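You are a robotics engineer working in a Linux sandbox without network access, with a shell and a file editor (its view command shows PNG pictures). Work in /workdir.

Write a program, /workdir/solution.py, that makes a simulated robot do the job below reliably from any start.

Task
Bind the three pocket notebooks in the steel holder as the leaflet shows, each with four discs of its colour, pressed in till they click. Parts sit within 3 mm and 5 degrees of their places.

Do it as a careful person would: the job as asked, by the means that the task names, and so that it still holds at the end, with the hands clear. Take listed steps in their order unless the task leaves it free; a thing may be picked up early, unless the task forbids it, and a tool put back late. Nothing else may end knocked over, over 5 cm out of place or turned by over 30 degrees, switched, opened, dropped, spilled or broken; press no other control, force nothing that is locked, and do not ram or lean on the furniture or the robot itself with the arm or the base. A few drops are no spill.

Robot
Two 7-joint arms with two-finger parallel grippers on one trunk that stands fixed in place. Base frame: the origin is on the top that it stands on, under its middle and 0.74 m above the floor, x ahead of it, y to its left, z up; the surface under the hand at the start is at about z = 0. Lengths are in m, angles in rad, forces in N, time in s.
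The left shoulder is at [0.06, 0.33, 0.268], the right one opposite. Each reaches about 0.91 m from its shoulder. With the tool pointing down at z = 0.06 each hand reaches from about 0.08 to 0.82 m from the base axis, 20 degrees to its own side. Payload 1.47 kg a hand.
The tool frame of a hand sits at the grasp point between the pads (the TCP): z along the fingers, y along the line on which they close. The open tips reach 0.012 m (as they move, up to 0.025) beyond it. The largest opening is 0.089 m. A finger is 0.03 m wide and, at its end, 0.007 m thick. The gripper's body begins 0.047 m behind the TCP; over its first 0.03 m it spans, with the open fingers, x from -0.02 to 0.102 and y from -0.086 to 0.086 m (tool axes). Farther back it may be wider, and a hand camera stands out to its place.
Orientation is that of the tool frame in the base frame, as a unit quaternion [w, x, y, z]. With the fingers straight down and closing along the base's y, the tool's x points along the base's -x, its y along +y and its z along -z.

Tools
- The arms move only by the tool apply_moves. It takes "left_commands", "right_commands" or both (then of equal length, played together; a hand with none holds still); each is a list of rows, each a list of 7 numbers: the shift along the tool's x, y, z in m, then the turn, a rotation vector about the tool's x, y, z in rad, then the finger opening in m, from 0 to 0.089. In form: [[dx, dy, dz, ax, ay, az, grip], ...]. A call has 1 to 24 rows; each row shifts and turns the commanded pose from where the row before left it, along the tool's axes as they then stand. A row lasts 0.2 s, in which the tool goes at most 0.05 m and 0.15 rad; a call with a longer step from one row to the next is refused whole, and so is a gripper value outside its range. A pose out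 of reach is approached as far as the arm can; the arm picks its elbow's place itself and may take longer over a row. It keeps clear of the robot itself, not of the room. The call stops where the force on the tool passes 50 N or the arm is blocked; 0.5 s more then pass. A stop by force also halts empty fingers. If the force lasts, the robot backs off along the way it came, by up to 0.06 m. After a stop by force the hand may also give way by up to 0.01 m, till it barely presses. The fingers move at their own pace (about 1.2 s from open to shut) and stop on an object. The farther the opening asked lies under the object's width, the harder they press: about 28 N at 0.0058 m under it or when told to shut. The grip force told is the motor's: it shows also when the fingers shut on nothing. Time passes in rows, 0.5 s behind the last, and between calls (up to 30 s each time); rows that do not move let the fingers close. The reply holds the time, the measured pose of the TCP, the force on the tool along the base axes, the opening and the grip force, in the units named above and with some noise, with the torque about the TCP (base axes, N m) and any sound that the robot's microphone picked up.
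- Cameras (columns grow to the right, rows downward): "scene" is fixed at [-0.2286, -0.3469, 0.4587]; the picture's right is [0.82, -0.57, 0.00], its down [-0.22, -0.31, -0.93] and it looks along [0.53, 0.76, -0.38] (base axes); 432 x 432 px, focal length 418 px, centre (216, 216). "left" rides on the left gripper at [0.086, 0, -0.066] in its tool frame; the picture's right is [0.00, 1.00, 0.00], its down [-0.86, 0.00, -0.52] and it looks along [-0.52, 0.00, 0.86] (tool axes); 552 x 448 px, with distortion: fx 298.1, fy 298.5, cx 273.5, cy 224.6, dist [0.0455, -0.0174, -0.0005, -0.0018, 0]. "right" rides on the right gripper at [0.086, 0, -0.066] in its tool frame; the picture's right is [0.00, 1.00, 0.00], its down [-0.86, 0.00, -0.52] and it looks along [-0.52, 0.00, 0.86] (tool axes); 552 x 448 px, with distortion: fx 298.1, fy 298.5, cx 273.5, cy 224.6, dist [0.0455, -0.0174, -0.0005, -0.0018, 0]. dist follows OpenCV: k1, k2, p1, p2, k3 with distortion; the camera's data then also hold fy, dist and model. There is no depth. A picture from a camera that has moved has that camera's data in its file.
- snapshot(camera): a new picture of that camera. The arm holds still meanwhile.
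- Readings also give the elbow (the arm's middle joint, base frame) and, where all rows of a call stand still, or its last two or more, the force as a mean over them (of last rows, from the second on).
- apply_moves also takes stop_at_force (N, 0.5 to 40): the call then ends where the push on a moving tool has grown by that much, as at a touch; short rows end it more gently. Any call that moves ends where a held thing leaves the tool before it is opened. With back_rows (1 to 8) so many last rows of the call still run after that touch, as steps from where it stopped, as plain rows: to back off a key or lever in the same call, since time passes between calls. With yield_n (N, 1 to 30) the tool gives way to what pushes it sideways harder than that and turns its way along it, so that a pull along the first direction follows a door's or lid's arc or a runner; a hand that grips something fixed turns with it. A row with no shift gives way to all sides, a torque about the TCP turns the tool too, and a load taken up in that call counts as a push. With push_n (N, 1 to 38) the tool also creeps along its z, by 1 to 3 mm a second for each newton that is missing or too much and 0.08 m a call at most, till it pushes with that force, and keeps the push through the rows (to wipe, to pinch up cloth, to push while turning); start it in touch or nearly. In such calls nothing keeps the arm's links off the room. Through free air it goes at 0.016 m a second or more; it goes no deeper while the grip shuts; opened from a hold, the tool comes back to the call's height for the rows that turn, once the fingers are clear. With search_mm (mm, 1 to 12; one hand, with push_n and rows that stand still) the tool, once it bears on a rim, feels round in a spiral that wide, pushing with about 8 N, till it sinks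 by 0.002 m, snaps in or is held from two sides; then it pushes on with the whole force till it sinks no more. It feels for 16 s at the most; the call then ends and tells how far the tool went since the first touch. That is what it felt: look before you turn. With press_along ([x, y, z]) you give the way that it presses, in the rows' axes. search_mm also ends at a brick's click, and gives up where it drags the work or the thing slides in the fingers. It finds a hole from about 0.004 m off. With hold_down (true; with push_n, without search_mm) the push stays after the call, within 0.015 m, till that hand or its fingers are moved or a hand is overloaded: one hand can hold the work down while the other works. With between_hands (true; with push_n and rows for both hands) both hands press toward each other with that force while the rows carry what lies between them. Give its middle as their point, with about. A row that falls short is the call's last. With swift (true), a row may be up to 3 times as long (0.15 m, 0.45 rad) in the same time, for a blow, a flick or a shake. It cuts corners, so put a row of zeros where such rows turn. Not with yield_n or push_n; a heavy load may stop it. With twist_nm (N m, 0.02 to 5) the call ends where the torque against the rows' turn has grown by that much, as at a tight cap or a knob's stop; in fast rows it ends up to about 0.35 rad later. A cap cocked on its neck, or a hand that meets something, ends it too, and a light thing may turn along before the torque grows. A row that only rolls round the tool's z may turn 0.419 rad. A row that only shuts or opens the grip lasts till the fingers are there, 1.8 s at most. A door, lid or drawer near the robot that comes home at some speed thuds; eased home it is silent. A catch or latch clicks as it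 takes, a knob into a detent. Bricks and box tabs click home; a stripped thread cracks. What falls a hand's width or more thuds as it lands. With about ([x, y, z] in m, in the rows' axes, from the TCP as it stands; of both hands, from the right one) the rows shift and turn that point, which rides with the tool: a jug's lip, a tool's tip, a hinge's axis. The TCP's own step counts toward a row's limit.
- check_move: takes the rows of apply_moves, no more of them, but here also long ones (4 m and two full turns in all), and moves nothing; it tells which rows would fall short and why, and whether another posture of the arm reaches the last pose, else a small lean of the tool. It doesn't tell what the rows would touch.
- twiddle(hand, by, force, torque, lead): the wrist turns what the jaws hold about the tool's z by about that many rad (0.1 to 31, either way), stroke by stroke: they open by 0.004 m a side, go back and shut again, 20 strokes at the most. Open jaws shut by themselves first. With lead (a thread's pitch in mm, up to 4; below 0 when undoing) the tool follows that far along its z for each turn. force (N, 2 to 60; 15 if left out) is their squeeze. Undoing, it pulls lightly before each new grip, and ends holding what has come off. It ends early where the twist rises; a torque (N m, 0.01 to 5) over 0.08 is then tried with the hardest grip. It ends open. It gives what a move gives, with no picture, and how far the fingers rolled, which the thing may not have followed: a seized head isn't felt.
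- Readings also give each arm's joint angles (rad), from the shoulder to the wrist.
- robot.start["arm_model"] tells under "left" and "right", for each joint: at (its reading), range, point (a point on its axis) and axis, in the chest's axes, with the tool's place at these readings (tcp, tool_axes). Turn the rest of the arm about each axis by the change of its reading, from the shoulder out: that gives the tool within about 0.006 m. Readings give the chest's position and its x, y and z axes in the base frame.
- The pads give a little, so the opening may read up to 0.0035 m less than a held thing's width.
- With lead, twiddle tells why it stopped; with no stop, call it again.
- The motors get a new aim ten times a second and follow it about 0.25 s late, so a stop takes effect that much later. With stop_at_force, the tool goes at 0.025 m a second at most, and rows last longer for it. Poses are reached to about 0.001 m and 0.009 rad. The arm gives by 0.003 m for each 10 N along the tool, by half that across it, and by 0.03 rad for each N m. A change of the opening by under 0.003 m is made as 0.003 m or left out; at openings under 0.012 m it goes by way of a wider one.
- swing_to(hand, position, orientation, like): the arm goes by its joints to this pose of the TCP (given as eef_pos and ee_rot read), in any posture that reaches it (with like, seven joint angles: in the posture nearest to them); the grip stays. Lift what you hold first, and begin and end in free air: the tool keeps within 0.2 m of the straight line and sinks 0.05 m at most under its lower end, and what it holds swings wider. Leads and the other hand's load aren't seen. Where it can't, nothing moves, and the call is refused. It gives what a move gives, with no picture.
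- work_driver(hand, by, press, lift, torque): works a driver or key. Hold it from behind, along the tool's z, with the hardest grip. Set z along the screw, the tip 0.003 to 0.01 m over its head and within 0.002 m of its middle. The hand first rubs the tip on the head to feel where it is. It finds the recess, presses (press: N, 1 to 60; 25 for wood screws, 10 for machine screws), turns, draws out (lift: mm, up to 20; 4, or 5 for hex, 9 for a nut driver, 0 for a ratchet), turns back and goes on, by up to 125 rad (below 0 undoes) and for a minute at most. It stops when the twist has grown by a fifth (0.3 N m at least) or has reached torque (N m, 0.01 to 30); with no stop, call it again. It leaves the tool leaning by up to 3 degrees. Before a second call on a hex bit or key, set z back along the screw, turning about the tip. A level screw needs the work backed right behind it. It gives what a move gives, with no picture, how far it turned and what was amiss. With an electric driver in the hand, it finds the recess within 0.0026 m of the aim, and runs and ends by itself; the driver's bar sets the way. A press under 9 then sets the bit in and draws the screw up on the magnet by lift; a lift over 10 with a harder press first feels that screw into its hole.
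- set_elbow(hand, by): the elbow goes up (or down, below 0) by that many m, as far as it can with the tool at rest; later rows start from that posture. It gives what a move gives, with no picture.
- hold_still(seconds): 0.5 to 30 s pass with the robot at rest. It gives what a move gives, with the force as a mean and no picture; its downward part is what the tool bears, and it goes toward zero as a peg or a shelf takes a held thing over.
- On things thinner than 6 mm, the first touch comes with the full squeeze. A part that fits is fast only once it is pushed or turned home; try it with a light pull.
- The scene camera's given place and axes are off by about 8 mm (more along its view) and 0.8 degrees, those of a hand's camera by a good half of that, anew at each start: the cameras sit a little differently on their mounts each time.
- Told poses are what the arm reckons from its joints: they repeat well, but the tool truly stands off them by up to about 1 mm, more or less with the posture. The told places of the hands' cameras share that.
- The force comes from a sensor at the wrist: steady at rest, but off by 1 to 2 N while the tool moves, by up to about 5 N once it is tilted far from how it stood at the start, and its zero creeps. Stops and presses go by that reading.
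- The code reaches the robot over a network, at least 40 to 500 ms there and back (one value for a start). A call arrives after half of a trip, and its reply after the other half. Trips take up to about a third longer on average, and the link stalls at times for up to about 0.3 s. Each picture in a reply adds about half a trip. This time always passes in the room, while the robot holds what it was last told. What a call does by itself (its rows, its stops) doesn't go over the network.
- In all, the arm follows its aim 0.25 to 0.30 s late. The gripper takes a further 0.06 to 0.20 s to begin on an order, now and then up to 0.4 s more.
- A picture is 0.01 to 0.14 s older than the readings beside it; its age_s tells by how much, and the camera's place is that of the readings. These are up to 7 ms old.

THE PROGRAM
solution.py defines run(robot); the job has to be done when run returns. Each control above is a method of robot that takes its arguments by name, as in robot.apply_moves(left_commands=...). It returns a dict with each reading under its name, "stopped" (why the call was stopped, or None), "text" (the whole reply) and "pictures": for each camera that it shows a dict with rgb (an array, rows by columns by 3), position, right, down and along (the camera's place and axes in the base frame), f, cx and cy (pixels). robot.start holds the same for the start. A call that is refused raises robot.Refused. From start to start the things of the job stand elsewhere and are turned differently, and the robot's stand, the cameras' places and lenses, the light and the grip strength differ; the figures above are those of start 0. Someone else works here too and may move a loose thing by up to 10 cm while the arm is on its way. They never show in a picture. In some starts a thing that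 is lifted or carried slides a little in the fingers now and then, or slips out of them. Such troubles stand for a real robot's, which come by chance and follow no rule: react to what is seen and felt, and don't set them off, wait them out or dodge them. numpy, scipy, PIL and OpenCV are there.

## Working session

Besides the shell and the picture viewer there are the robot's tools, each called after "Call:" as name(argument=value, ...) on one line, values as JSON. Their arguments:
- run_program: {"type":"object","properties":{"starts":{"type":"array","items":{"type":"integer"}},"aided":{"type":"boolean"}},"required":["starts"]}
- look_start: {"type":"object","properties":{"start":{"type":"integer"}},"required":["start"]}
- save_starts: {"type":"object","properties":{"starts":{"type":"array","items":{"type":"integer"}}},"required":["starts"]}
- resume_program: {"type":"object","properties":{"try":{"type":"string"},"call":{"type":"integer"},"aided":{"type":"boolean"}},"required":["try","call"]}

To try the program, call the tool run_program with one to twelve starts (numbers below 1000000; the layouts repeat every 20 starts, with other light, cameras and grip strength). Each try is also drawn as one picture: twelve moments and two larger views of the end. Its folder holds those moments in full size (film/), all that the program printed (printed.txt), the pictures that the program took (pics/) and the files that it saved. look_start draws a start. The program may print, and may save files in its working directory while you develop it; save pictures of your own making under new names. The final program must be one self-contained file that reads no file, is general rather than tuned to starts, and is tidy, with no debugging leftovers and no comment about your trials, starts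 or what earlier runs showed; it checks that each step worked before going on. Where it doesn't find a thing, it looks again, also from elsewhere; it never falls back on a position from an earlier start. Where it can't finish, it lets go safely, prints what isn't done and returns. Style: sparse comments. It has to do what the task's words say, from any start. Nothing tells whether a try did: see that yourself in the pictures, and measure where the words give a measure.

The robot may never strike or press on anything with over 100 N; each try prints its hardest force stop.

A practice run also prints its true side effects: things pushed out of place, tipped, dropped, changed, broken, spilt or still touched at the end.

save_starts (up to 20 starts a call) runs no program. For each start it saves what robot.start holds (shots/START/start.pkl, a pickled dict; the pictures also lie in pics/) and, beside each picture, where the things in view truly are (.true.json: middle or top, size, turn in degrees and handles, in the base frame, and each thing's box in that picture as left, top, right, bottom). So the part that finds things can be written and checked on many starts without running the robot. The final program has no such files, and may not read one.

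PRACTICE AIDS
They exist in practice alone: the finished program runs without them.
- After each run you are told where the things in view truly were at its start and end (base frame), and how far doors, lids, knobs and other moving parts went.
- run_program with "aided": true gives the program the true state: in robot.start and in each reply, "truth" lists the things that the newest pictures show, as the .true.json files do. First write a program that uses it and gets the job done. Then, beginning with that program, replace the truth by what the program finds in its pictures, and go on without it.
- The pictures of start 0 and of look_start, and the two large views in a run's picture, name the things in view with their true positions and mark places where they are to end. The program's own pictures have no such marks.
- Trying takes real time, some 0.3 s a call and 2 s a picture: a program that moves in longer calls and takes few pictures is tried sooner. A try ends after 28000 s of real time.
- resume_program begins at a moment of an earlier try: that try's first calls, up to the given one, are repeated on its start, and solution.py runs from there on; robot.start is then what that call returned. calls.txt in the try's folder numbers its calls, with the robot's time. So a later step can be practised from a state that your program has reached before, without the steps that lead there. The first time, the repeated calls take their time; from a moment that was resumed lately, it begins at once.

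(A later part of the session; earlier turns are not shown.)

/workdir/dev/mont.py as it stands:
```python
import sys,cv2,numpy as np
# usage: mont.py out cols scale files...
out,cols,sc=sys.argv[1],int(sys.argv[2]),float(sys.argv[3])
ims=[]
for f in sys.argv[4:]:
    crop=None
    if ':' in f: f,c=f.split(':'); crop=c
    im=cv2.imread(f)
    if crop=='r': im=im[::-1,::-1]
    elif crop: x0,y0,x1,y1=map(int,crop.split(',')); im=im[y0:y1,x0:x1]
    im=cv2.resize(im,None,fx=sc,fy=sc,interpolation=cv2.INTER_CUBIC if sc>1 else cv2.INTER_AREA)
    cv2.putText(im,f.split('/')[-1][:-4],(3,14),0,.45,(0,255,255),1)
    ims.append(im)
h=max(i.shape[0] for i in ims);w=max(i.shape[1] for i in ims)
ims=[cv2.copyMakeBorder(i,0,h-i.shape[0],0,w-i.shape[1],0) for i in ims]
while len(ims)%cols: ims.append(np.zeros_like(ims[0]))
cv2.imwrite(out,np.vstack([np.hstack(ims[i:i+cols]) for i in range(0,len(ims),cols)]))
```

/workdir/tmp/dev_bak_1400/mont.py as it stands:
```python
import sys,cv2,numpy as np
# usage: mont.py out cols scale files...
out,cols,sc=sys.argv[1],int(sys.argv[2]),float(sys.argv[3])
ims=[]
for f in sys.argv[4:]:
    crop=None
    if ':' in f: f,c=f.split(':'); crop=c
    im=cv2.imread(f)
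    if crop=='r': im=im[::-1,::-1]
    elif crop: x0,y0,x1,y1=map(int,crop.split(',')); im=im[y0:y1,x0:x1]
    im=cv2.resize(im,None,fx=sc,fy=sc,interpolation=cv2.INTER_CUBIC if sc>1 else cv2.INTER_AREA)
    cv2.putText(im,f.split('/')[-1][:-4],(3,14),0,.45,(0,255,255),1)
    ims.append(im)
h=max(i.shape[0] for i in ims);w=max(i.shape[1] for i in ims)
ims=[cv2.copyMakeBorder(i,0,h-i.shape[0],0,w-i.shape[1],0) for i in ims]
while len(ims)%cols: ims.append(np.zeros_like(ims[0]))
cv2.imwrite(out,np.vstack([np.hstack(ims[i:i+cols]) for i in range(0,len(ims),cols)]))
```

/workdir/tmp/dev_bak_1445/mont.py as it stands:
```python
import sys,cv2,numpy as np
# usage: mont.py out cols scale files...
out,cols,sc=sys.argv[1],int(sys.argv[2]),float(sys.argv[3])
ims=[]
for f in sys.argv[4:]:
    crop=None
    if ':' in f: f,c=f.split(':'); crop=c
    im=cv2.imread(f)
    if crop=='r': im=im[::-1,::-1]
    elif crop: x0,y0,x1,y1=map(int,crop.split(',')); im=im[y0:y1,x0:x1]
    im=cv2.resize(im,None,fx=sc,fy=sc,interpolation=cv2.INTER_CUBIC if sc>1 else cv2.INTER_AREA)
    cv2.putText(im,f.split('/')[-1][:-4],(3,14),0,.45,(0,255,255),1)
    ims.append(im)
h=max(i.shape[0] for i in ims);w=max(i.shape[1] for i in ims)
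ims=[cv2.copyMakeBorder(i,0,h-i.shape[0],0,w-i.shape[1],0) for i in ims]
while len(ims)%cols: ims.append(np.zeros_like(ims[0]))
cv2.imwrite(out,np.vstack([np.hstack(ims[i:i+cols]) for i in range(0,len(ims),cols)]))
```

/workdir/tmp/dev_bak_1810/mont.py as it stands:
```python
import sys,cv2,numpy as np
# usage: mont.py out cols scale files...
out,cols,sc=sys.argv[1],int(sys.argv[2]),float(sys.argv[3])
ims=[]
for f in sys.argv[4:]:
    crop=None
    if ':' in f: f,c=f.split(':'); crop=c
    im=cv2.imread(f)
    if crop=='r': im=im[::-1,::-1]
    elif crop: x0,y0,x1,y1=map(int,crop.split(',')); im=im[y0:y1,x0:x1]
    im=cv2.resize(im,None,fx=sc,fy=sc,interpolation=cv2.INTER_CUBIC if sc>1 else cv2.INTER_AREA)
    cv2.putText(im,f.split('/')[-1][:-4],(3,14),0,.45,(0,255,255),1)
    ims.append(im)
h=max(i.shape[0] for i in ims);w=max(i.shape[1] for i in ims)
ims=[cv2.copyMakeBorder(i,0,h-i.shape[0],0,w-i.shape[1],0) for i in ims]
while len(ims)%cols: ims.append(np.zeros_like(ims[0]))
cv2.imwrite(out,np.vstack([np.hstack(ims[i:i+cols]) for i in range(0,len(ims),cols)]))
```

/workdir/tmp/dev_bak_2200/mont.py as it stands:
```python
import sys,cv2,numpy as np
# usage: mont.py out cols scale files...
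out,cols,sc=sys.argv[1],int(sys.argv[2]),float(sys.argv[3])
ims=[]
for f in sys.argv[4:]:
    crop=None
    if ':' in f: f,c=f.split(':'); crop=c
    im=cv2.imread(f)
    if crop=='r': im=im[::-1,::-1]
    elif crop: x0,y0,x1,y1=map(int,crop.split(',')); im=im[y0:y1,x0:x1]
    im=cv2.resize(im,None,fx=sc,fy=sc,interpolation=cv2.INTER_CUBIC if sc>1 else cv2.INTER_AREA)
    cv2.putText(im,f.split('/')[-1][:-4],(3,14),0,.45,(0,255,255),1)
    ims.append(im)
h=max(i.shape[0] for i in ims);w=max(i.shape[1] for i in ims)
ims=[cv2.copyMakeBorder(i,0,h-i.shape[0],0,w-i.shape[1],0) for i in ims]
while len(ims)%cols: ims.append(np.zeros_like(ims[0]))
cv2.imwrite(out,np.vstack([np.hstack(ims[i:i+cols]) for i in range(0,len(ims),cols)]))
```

Call:
run_program(starts=[118,119,120,121,122,123,124,125,126,127])

```text
start 118: the program ran to its end; ended at 564 s after 389 calls; force stops 0; side effects: none; picture: runs/057_start118/film.png
truly, at the start (base frame, m): pocket notebook middle [0.237, 0.292, 0.049], turned -115.0 degrees; pocket notebook middle [0.296, 0.264, 0.049], turned -115.0 degrees; pocket notebook middle [0.178, 0.32, 0.049], turned -115.0 degrees; binding disc middle [0.106, -0.073, 0.026], turned -82.0 degrees; binding disc middle [0.121, -0.186, 0.026], turned -82.0 degrees; binding disc middle [0.234, -0.094, 0.026], turned -82.0 degrees; binding disc middle [0.116, -0.148, 0.026], turned -82.0 degrees; binding disc middle [0.168, -0.065, 0.026], turned -82.0 degrees; binding disc middle [0.183, -0.178, 0.026], turned -82.0 degrees; binding disc middle [0.229, -0.057, 0.026], turned -82.0 degrees; binding disc middle [0.111, -0.111, 0.026], turned -82.0 degrees; binding disc middle [0.239, -0.132, 0.026], turned -82.0 degrees; binding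 disc middle [0.244, -0.17, 0.026], turned -82.0 degrees; leaflet middle [0.555, -0.022, 0.133], turned -75.0 degrees; thumb nut middle [0.357, -0.31, 0.017], turned 90.0 degrees; urethane buffer middle [0.297, -0.31, 0.02], turned -90.0 degrees
truly, at the end (base frame, m): pocket notebook middle [0.222, 0.074, 0.045], turned -90.0 degrees; pocket notebook middle [0.287, 0.075, 0.045], turned -90.0 degrees; pocket notebook middle [0.352, 0.074, 0.045], turned -90.0 degrees; binding disc middle [0.222, 0.087, 0.088], turned -90.0 degrees; binding disc middle [0.222, 0.113, 0.088], turned -90.0 degrees; binding disc middle [0.222, 0.062, 0.088], turned -90.0 degrees; binding disc middle [0.222, 0.036, 0.088], turned -90.0 degrees; binding disc middle [0.287, 0.113, 0.088], turned -90.0 degrees; binding disc middle [0.287, 0.063, 0.088], turned -90.0 degrees; binding disc middle [0.287, 0.088, 0.088], turned -90.0 degrees; binding disc middle [0.287, 0.037, 0.088], turned -90.0 degrees; binding disc middle [0.352, 0.112, 0.088], turned -90.0 degrees; binding disc middle [0.352, 0.087, 0.088], turned -90.0 degrees; binding disc middle [0.352, 0.036, 0.088], turned 90.0 degrees; binding disc middle [0.352, 0.062, 0.088], turned -90.0 degrees; short punch pin middle [0.352, -0.449, 0.03], turned -90.0 degrees
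setback: the left hand lost its part
all three notebooks are bound

start 119: the program ran to its end; ended at 425 s after 345 calls; force stops 0; side effects: none; picture: runs/057_start119/film.png
truly, at the start (base frame, m): pocket notebook middle [0.19, 0.482, 0.049], turned -64.0 degrees; pocket notebook middle [0.248, 0.511, 0.049], turned -64.0 degrees; pocket notebook middle [0.132, 0.453, 0.049], turned -64.0 degrees; binding disc middle [0.191, 0.178, 0.026], turned -104.0 degrees; binding disc middle [0.162, 0.068, 0.026], turned -104.0 degrees; binding disc middle [0.232, 0.089, 0.026], turned -104.0 degrees; binding disc middle [0.301, 0.111, 0.026], turned -104.0 degrees; binding disc middle [0.172, 0.105, 0.026], turned -104.0 degrees; binding disc middle [0.251, 0.163, 0.026], turned -104.0 degrees; binding disc middle [0.222, 0.053, 0.026], turned -104.0 degrees; binding disc middle [0.311, 0.147, 0.026], turned -104.0 degrees; binding disc middle [0.181, 0.142, 0.026], turned -104.0 degrees; binding disc middle [0.241, 0.126, 0.026], turned -104.0 degrees; binding disc middle [0.292, 0.074, 0.026], turned -104.0 degrees; binding disc middle [0.282, 0.037, 0.026], turned -104.0 degrees; thumb nut middle [0.357, -0.06, 0.017], turned 90.0 degrees
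truly, at the end (base frame, m): pocket notebook middle [0.222, 0.324, 0.045], turned -90.0 degrees; pocket notebook middle [0.287, 0.324, 0.045], turned -90.0 degrees; pocket notebook middle [0.352, 0.324, 0.045], turned -90.0 degrees; binding disc middle [0.222, 0.362, 0.088], turned -90.0 degrees; binding disc middle [0.222, 0.337, 0.088], turned -90.0 degrees; binding disc middle [0.222, 0.312, 0.088], turned -90.0 degrees; binding disc middle [0.222, 0.286, 0.088], turned -90.0 degrees; binding disc middle [0.287, 0.362, 0.088], turned -90.0 degrees; binding disc middle [0.287, 0.337, 0.088], turned -90.0 degrees; binding disc middle [0.287, 0.312, 0.088], turned -90.0 degrees; binding disc middle [0.287, 0.286, 0.088], turned -90.0 degrees; binding disc middle [0.352, 0.362, 0.088], turned 90.0 degrees; binding disc middle [0.352, 0.337, 0.088], turned -90.0 degrees; binding disc middle [0.352, 0.286, 0.088], turned -90.0 degrees; binding disc middle [0.352, 0.312, 0.088], turned -90.0 degrees; short punch pin middle [0.352, -0.307, 0.03], turned -90.0 degrees
all three notebooks are bound

start 120: the program ran to its end; ended at 525 s after 381 calls; force stops 0; side effects: none; picture: runs/057_start120/film.png
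truly, at the start (base frame, m): pocket notebook middle [0.279, 0.591, 0.049], turned -68.0 degrees; pocket notebook middle [0.159, 0.543, 0.049], turned -68.0 degrees; binding disc middle [0.224, 0.026, 0.026], turned -64.0 degrees; binding disc middle [0.263, 0.087, 0.026], turned -64.0 degrees; binding disc middle [0.303, 0.148, 0.026], turned -64.0 degrees; binding disc middle [0.207, 0.06, 0.026], turned -64.0 degrees; binding disc middle [0.23, 0.156, 0.026], turned -64.0 degrees; binding disc middle [0.28, 0.053, 0.026], turned -64.0 degrees; binding disc middle [0.286, 0.182, 0.026], turned -64.0 degrees; binding disc middle [0.191, 0.094, 0.026], turned -64.0 degrees; binding disc middle [0.247, 0.121, 0.026], turned -64.0 degrees; binding disc middle [0.319, 0.114, 0.026], turned -64.0 degrees; binding disc middle [0.335, 0.08, 0.026], turned -64.0 degrees; leaflet middle [0.518, 0.412, 0.133], turned -89.0 degrees; thumb nut middle [0.307, -0.06, 0.017], turned 90.0 degrees; urethane buffer middle [0.247, -0.06, 0.02], turned -90.0 degrees
truly, at the end (base frame, m): pocket notebook middle [0.172, 0.324, 0.045], turned -90.0 degrees; pocket notebook middle [0.237, 0.326, 0.045], turned -90.0 degrees; pocket notebook middle [0.302, 0.325, 0.045], turned -90.0 degrees; binding disc middle [0.172, 0.362, 0.088], turned -90.0 degrees; binding disc middle [0.172, 0.312, 0.088], turned -90.0 degrees; binding disc middle [0.172, 0.286, 0.088], turned -90.0 degrees; binding disc middle [0.172, 0.337, 0.088], turned 90.0 degrees; binding disc middle [0.237, 0.287, 0.088], turned -90.0 degrees; binding disc middle [0.237, 0.338, 0.088], turned -90.0 degrees; binding disc middle [0.237, 0.313, 0.088], turned -90.0 degrees; binding disc middle [0.237, 0.364, 0.088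], turned 90.0 degrees; binding disc middle [0.302, 0.338, 0.088], turned -90.0 degrees; binding disc middle [0.302, 0.287, 0.088], turned -90.0 degrees; binding disc middle [0.302, 0.312, 0.088], turned -90.0 degrees; binding disc middle [0.302, 0.363, 0.088], turned -90.0 degrees; short punch pin middle [0.302, -0.307, 0.03], turned -90.0 degrees
setback: the left hand lost its part
setback: the left hand lost its part
all three notebooks are bound

start 121: the program ran to its end; ended at 566 s after 369 calls; force stops 0; side effects: none; picture: runs/057_start121/film.png
truly, at the start (base frame, m): pocket notebook middle [0.335, 0.575, 0.049], turned -62.0 degrees; pocket notebook middle [0.393, 0.606, 0.049], turned -62.0 degrees; pocket notebook middle [0.278, 0.545, 0.049], turned -62.0 degrees; binding disc middle [0.316, 0.223, 0.026], turned -106.0 degrees; binding disc middle [0.286, 0.113, 0.026], turned -106.0 degrees; binding disc middle [0.356, 0.133, 0.026], turned -106.0 degrees; binding disc middle [0.425, 0.153, 0.026], turned -106.0 degrees; binding disc middle [0.296, 0.15, 0.026], turned -106.0 degrees; binding disc middle [0.376, 0.206, 0.026], turned -106.0 degrees; binding disc middle [0.345, 0.096, 0.026], turned -106.0 degrees; binding disc middle [0.436, 0.189, 0.026], turned -106.0 degrees; binding disc middle [0.306, 0.186, 0.026], turned -106.0 degrees; binding disc middle [0.366, 0.17, 0.026], turned -106.0 degrees; binding disc middle [0.415, 0.116, 0.026], turned -106.0 degrees; binding disc middle [0.405, 0.08, 0.026], turned -106.0 degrees; thumb nut middle [0.407, -0.01, 0.017], turned 90.0 degrees
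truly, at the end (base frame, m): pocket notebook middle [0.272, 0.374, 0.045], turned -90.0 degrees; pocket notebook middle [0.337, 0.374, 0.045], turned -90.0 degrees; pocket notebook middle [0.402, 0.374, 0.045], turned -90.0 degrees; binding disc middle [0.272, 0.362, 0.088], turned -90.0 degrees; binding disc middle [0.272, 0.387, 0.088], turned -90.0 degrees; binding disc middle [0.272, 0.336, 0.088], turned -90.0 degrees; binding disc middle [0.272, 0.412, 0.088], turned -90.0 degrees; binding disc middle [0.337, 0.387, 0.088], turned -90.0 degrees; binding disc middle [0.337, 0.336, 0.088], turned -90.0 degrees; binding disc middle [0.337, 0.362, 0.088], turned -90.0 degrees; binding disc middle [0.337, 0.412, 0.088], turned -90.0 degrees; binding disc middle [0.402, 0.362, 0.088], turned -90.0 degrees; binding disc middle [0.402, 0.336, 0.088], turned -90.0 degrees; binding disc middle [0.402, 0.412, 0.088], turned 90.0 degrees; binding disc middle [0.402, 0.387, 0.088], turned 90.0 degrees; short punch pin middle [0.402, -0.257, 0.03], turned -90.0 degrees
setback: the left hand lost its part
all three notebooks are bound

start 122: the program ran to its end; ended at 459 s after 375 calls; force stops 0; side effects: none; picture: runs/057_start122/film.png
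truly, at the start (base frame, m): pocket notebook middle [0.271, 0.533, 0.049], turned -72.0 degrees; pocket notebook middle [0.333, 0.553, 0.049], turned -72.0 degrees; pocket notebook middle [0.209, 0.513, 0.049], turned -72.0 degrees; binding disc middle [0.207, 0.168, 0.026], turned -83.0 degrees; binding disc middle [0.222, 0.055, 0.026], turned -83.0 degrees; binding disc middle [0.279, 0.1, 0.026], turned -83.0 degrees; binding disc middle [0.335, 0.146, 0.026], turned -83.0 degrees; binding disc middle [0.217, 0.092, 0.026], turned -83.0 degrees; binding disc middle [0.269, 0.176, 0.026], turned -83.0 degrees; binding disc middle [0.283, 0.063, 0.026], turned -83.0 degrees; binding disc middle [0.33, 0.183, 0.026], turned -83.0 degrees; binding disc middle [0.212, 0.13, 0.026], turned -83.0 degrees; binding disc middle [0.274, 0.138, 0.026], turned -83.0 degrees; binding disc middle [0.34, 0.108, 0.026], turned -83.0 degrees; binding disc middle [0.345, 0.07, 0.026], turned -83.0 degrees; leaflet middle [0.606, 0.257, 0.133], turned -106.0 degrees
truly, at the end (base frame, m): pocket notebook middle [0.272, 0.324, 0.045], turned -90.0 degrees; pocket notebook middle [0.337, 0.325, 0.045], turned -90.0 degrees; pocket notebook middle [0.402, 0.324, 0.045], turned -90.0 degrees; binding disc middle [0.272, 0.362, 0.088], turned -90.0 degrees; binding disc middle [0.272, 0.337, 0.088], turned -90.0 degrees; binding disc middle [0.272, 0.312, 0.088], turned -90.0 degrees; binding disc middle [0.272, 0.286, 0.088], turned -90.0 degrees; binding disc middle [0.337, 0.363, 0.088], turned -90.0 degrees; binding disc middle [0.337, 0.338, 0.088], turned -90.0 degrees; binding disc middle [0.337, 0.313, 0.088], turned -90.0 degrees; binding disc middle [0.337, 0.287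, 0.088], turned -90.0 degrees; binding disc middle [0.402, 0.363, 0.088], turned -90.0 degrees; binding disc middle [0.402, 0.337, 0.088], turned -90.0 degrees; binding disc middle [0.402, 0.286, 0.088], turned -90.0 degrees; binding disc middle [0.402, 0.312, 0.088], turned -90.0 degrees; short punch pin middle [0.402, -0.307, 0.03], turned -90.0 degrees
setback: the left hand lost its part
all three notebooks are bound

start 123: the program ran to its end; ended at 481 s after 360 calls; force stops 0; side effects: none; picture: runs/057_start123/film.png
truly, at the start (base frame, m): pocket notebook middle [0.333, 0.293, 0.049], turned -81.0 degrees; pocket notebook middle [0.397, 0.303, 0.049], turned -81.0 degrees; pocket notebook middle [0.269, 0.282, 0.049], turned -81.0 degrees; binding disc middle [0.189, -0.045, 0.026], turned -128.0 degrees; binding disc middle [0.119, -0.136, 0.026], turned -128.0 degrees; binding disc middle [0.191, -0.143, 0.026], turned -128.0 degrees; binding disc middle [0.264, -0.151, 0.026], turned -128.0 degrees; binding disc middle [0.142, -0.105, 0.026], turned -128.0 degrees; binding disc middle [0.238, -0.083, 0.026], turned -128.0 degrees; binding disc middle [0.168, -0.173, 0.026], turned -128.0 degrees; binding disc middle [0.287, -0.121, 0.026], turned -128.0 degrees; binding disc middle [0.165, -0.075, 0.026], turned -128.0 degrees; binding disc middle [0.215, -0.113, 0.026], turned -128.0 degrees; binding disc middle [0.241, -0.181, 0.026], turned -128.0 degrees; binding disc middle [0.217, -0.211, 0.026], turned -128.0 degrees; leaflet middle [0.577, 0.016, 0.133], turned -94.0 degrees
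truly, at the end (base frame, m): pocket notebook middle [0.222, 0.075, 0.045], turned -90.0 degrees; pocket notebook middle [0.287, 0.074, 0.045], turned -90.0 degrees; pocket notebook middle [0.352, 0.075, 0.045], turned -90.0 degrees; binding disc middle [0.222, 0.036, 0.088], turned -90.0 degrees; binding disc middle [0.222, 0.087, 0.088], turned -90.0 degrees; binding disc middle [0.222, 0.062, 0.088], turned -90.0 degrees; binding disc middle [0.222, 0.113, 0.088], turned -90.0 degrees; binding disc middle [0.287, 0.062, 0.088], turned -90.0 degrees; binding disc middle [0.287, 0.036, 0.088], turned -90.0 degrees; binding disc middle [0.287, 0.113, 0.088], turned -90.0 degrees; binding disc middle [0.287, 0.087, 0.088], turned -90.0 degrees; binding disc middle [0.352, 0.037, 0.088], turned 90.0 degrees; binding disc middle [0.352, 0.062, 0.088], turned -90.0 degrees; binding disc middle [0.352, 0.087, 0.088], turned -90.0 degrees; binding disc middle [0.352, 0.113, 0.088], turned -90.0 degrees; short punch pin middle [0.352, -0.449, 0.03], turned -90.0 degrees
all three notebooks are bound

start 124: the program ran to its end; ended at 499 s after 350 calls; force stops 0; side effects: none; picture: runs/057_start124/film.png
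truly, at the start (base frame, m): pocket notebook middle [0.306, 0.195, 0.049], turned -83.0 degrees; pocket notebook middle [0.371, 0.203, 0.049], turned -83.0 degrees; pocket notebook middle [0.242, 0.188, 0.049], turned -83.0 degrees; binding disc middle [0.151, -0.181, 0.026], turned -74.0 degrees; binding disc middle [0.182, -0.291, 0.026], turned -74.0 degrees; binding disc middle [0.231, -0.237, 0.026], turned -74.0 degrees; binding disc middle [0.28, -0.184, 0.026], turned -74.0 degrees; binding disc middle [0.171, -0.254, 0.026], turned -74.0 degrees; binding disc middle [0.21, -0.164, 0.026], turned -74.0 degrees; binding disc middle [0.241, -0.274, 0.026], turned -74.0 degrees; binding disc middle [0.27, -0.147, 0.026], turned -74.0 degrees; binding disc middle [0.161, -0.218, 0.026], turned -74.0 degrees; binding disc middle [0.221, -0.201, 0.026], turned -74.0 degrees; binding disc middle [0.291, -0.221, 0.026], turned -74.0 degrees; binding disc middle [0.301, -0.257, 0.026], turned -74.0 degrees; leaflet middle [0.543, -0.15, 0.133], turned -79.0 degrees
truly, at the end (base frame, m): pocket notebook middle [0.222, -0.026, 0.045], turned -90.0 degrees; pocket notebook middle [0.287, -0.026, 0.045], turned -90.0 degrees; pocket notebook middle [0.352, -0.026, 0.045], turned -90.0 degrees; binding disc middle [0.222, -0.013, 0.088], turned -90.0 degrees; binding disc middle [0.222, 0.013, 0.088], turned -90.0 degrees; binding disc middle [0.222, -0.038, 0.088], turned -89.0 degrees; binding disc middle [0.222, -0.064, 0.088], turned -90.0 degrees; binding disc middle [0.287, 0.013, 0.088], turned -90.0 degrees; binding disc middle [0.287, -0.038, 0.088], turned -90.0 degrees; binding disc middle [0.287, -0.013, 0.088], turned -90.0 degrees; binding disc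 middle [0.287, -0.064, 0.088], turned -90.0 degrees; binding disc middle [0.352, 0.013, 0.088], turned -90.0 degrees; binding disc middle [0.352, -0.013, 0.088], turned -90.0 degrees; binding disc middle [0.352, -0.064, 0.088], turned 90.0 degrees; binding disc middle [0.352, -0.038, 0.088], turned 90.0 degrees; short punch pin middle [0.352, -0.549, 0.03], turned -90.0 degrees
all three notebooks are bound

start 125: the program ran to its end; ended at 574 s after 415 calls; force stops 0; side effects: none; picture: runs/057_start125/film.png
truly, at the start (base frame, m): pocket notebook middle [0.295, 0.265, 0.049], turned -74.0 degrees; pocket notebook middle [0.357, 0.283, 0.049], turned -74.0 degrees; pocket notebook middle [0.232, 0.247, 0.049], turned -74.0 degrees; binding disc middle [0.128, -0.041, 0.026], turned -92.0 degrees; binding disc middle [0.123, -0.155, 0.026], turned -92.0 degrees; binding disc middle [0.187, -0.12, 0.026], turned -92.0 degrees; binding disc middle [0.25, -0.084, 0.026], turned -92.0 degrees; binding disc middle [0.125, -0.117, 0.026], turned -92.0 degrees; binding disc middle [0.19, -0.044, 0.026], turned -92.0 degrees; binding disc middle [0.185, -0.158, 0.026], turned -92.0 degrees; binding disc middle [0.252, -0.046, 0.026], turned -92.0 degrees; binding disc middle [0.126, -0.079, 0.026], turned -92.0 degrees; binding disc middle [0.188, -0.082, 0.026], turned -92.0 degrees; binding disc middle [0.249, -0.122, 0.026], turned -92.0 degrees; binding disc middle [0.247, -0.16, 0.026], turned -92.0 degrees; leaflet middle [0.562, -0.037, 0.133], turned -88.0 degrees
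truly, at the end (base frame, m): pocket notebook middle [0.222, 0.074, 0.045], turned -90.0 degrees; pocket notebook middle [0.287, 0.074, 0.045], turned -90.0 degrees; pocket notebook middle [0.352, 0.074, 0.045], turned -90.0 degrees; binding disc middle [0.222, 0.087, 0.088], turned -90.0 degrees; binding disc middle [0.222, 0.113, 0.088], turned -90.0 degrees; binding disc middle [0.222, 0.036, 0.088], turned -90.0 degrees; binding disc middle [0.222, 0.062, 0.088], turned -90.0 degrees; binding disc middle [0.287, 0.087, 0.088], turned -90.0 degrees; binding disc middle [0.287, 0.062, 0.088], turned -90.0 degrees; binding disc middle [0.287, 0.113, 0.088], turned -90.0 degrees; binding disc middle [0.287, 0.036, 0.088], turned -90.0 degrees; binding disc middle [0.352, 0.087, 0.088], turned -90.0 degrees; binding disc middle [0.352, 0.062, 0.088], turned -90.0 degrees; binding disc middle [0.352, 0.113, 0.088], turned 90.0 degrees; binding disc middle [0.352, 0.036, 0.088], turned -90.0 degrees; short punch pin middle [0.352, -0.449, 0.03], turned -90.0 degrees
setback: the left hand lost its part
all three notebooks are bound

start 126: the program ran to its end; ended at 491 s after 348 calls; force stops 0; side effects: none; picture: runs/057_start126/film.png
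truly, at the start (base frame, m): pocket notebook middle [0.322, 0.265, 0.049], turned -84.0 degrees; pocket notebook middle [0.387, 0.272, 0.049], turned -84.0 degrees; pocket notebook middle [0.258, 0.259, 0.049], turned -84.0 degrees; binding disc middle [0.124, -0.128, 0.026], turned -59.0 degrees; binding disc middle [0.183, -0.226, 0.026], turned -59.0 degrees; binding disc middle [0.216, -0.161, 0.026], turned -59.0 degrees; binding disc middle [0.249, -0.096, 0.026], turned -59.0 degrees; binding disc middle [0.163, -0.193, 0.026], turned -59.0 degrees; binding disc middle [0.177, -0.096, 0.026], turned -59.0 degrees; binding disc middle [0.236, -0.194, 0.026], turned -59.0 degrees; binding disc middle [0.23, -0.064, 0.026], turned -59.0 degrees; binding disc middle [0.143, -0.161, 0.026], turned -59.0 degrees; binding disc middle [0.196, -0.129, 0.026], turned -59.0 degrees; binding disc middle [0.269, -0.129, 0.026], turned -59.0 degrees; binding disc middle [0.289, -0.161, 0.026], turned -59.0 degrees; leaflet middle [0.571, 0.125, 0.133], turned -89.0 degrees
truly, at the end (base frame, m): pocket notebook middle [0.222, 0.075, 0.045], turned -90.0 degrees; pocket notebook middle [0.287, 0.074, 0.045], turned -90.0 degrees; pocket notebook middle [0.352, 0.075, 0.045], turned -90.0 degrees; binding disc middle [0.222, 0.087, 0.088], turned -90.0 degrees; binding disc middle [0.222, 0.113, 0.088], turned -90.0 degrees; binding disc middle [0.222, 0.062, 0.088], turned -90.0 degrees; binding disc middle [0.222, 0.036, 0.088], turned -90.0 degrees; binding disc middle [0.287, 0.113, 0.088], turned -90.0 degrees; binding disc middle [0.287, 0.087, 0.088], turned -90.0 degrees; binding disc middle [0.287, 0.062, 0.088], turned -90.0 degrees; binding disc middle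 [0.287, 0.036, 0.088], turned -90.0 degrees; binding disc middle [0.352, 0.113, 0.088], turned 90.0 degrees; binding disc middle [0.352, 0.088, 0.088], turned -90.0 degrees; binding disc middle [0.352, 0.037, 0.088], turned -90.0 degrees; binding disc middle [0.352, 0.063, 0.088], turned -90.0 degrees; short punch pin middle [0.352, -0.449, 0.03], turned -90.0 degrees
all three notebooks are bound

start 127: the program ran to its end; ended at 564 s after 351 calls; force stops 0; side effects: none; picture: runs/057_start127/film.png
truly, at the start (base frame, m): pocket notebook middle [0.368, 0.549, 0.049], turned -83.0 degrees; pocket notebook middle [0.432, 0.557, 0.049], turned -83.0 degrees; pocket notebook middle [0.303, 0.541, 0.049], turned -83.0 degrees; binding disc middle [0.197, 0.188, 0.026], turned -106.0 degrees; binding disc middle [0.166, 0.078, 0.026], turned -106.0 degrees; binding disc middle [0.236, 0.098, 0.026], turned -106.0 degrees; binding disc middle [0.306, 0.118, 0.026], turned -106.0 degrees; binding disc middle [0.176, 0.115, 0.026], turned -106.0 degrees; binding disc middle [0.256, 0.171, 0.026], turned -106.0 degrees; binding disc middle [0.226, 0.061, 0.026], turned -106.0 degrees; binding disc middle [0.316, 0.154, 0.026], turned -106.0 degrees; binding disc middle [0.187, 0.151, 0.026], turned -106.0 degrees; binding disc middle [0.246, 0.135, 0.026], turned -106.0 degrees; binding disc middle [0.296, 0.081, 0.026], turned -106.0 degrees; binding disc middle [0.285, 0.045, 0.026], turned -106.0 degrees; thumb nut middle [0.407, -0.06, 0.017], turned 90.0 degrees
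truly, at the end (base frame, m): pocket notebook middle [0.272, 0.324, 0.045], turned -90.0 degrees; pocket notebook middle [0.337, 0.324, 0.045], turned -90.0 degrees; pocket notebook middle [0.402, 0.325, 0.045], turned -90.0 degrees; binding disc middle [0.272, 0.362, 0.088], turned -90.0 degrees; binding disc middle [0.272, 0.337, 0.088], turned -90.0 degrees; binding disc middle [0.272, 0.312, 0.088], turned 90.0 degrees; binding disc middle [0.272, 0.286, 0.088], turned -90.0 degrees; binding disc middle [0.337, 0.362, 0.088], turned -90.0 degrees; binding disc middle [0.337, 0.337, 0.088], turned -90.0 degrees; binding disc middle [0.337, 0.312, 0.088], turned -90.0 degrees; binding disc middle [0.337, 0.286, 0.088], turned -90.0 degrees; binding disc middle [0.402, 0.363, 0.088], turned -90.0 degrees; binding disc middle [0.402, 0.337, 0.088], turned -90.0 degrees; binding disc middle [0.402, 0.287, 0.088], turned -90.0 degrees; binding disc middle [0.402, 0.312, 0.088], turned -90.0 degrees; short punch pin middle [0.402, -0.307, 0.03], turned -90.0 degrees
all three notebooks are bound
```

```bash
cd /workdir; fs=""; for s in 118 119 120 121 122 123 124 125 126 127; do f=$(ls runs/057_start$s/pics/*.png | grep -v scene | sort -t/ -k4 -n | tail -1); fs="$fs $f"; done; python3 dev/mont.py tmp/m.png 4 0.85 $fs
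```

```text
(no output)
```

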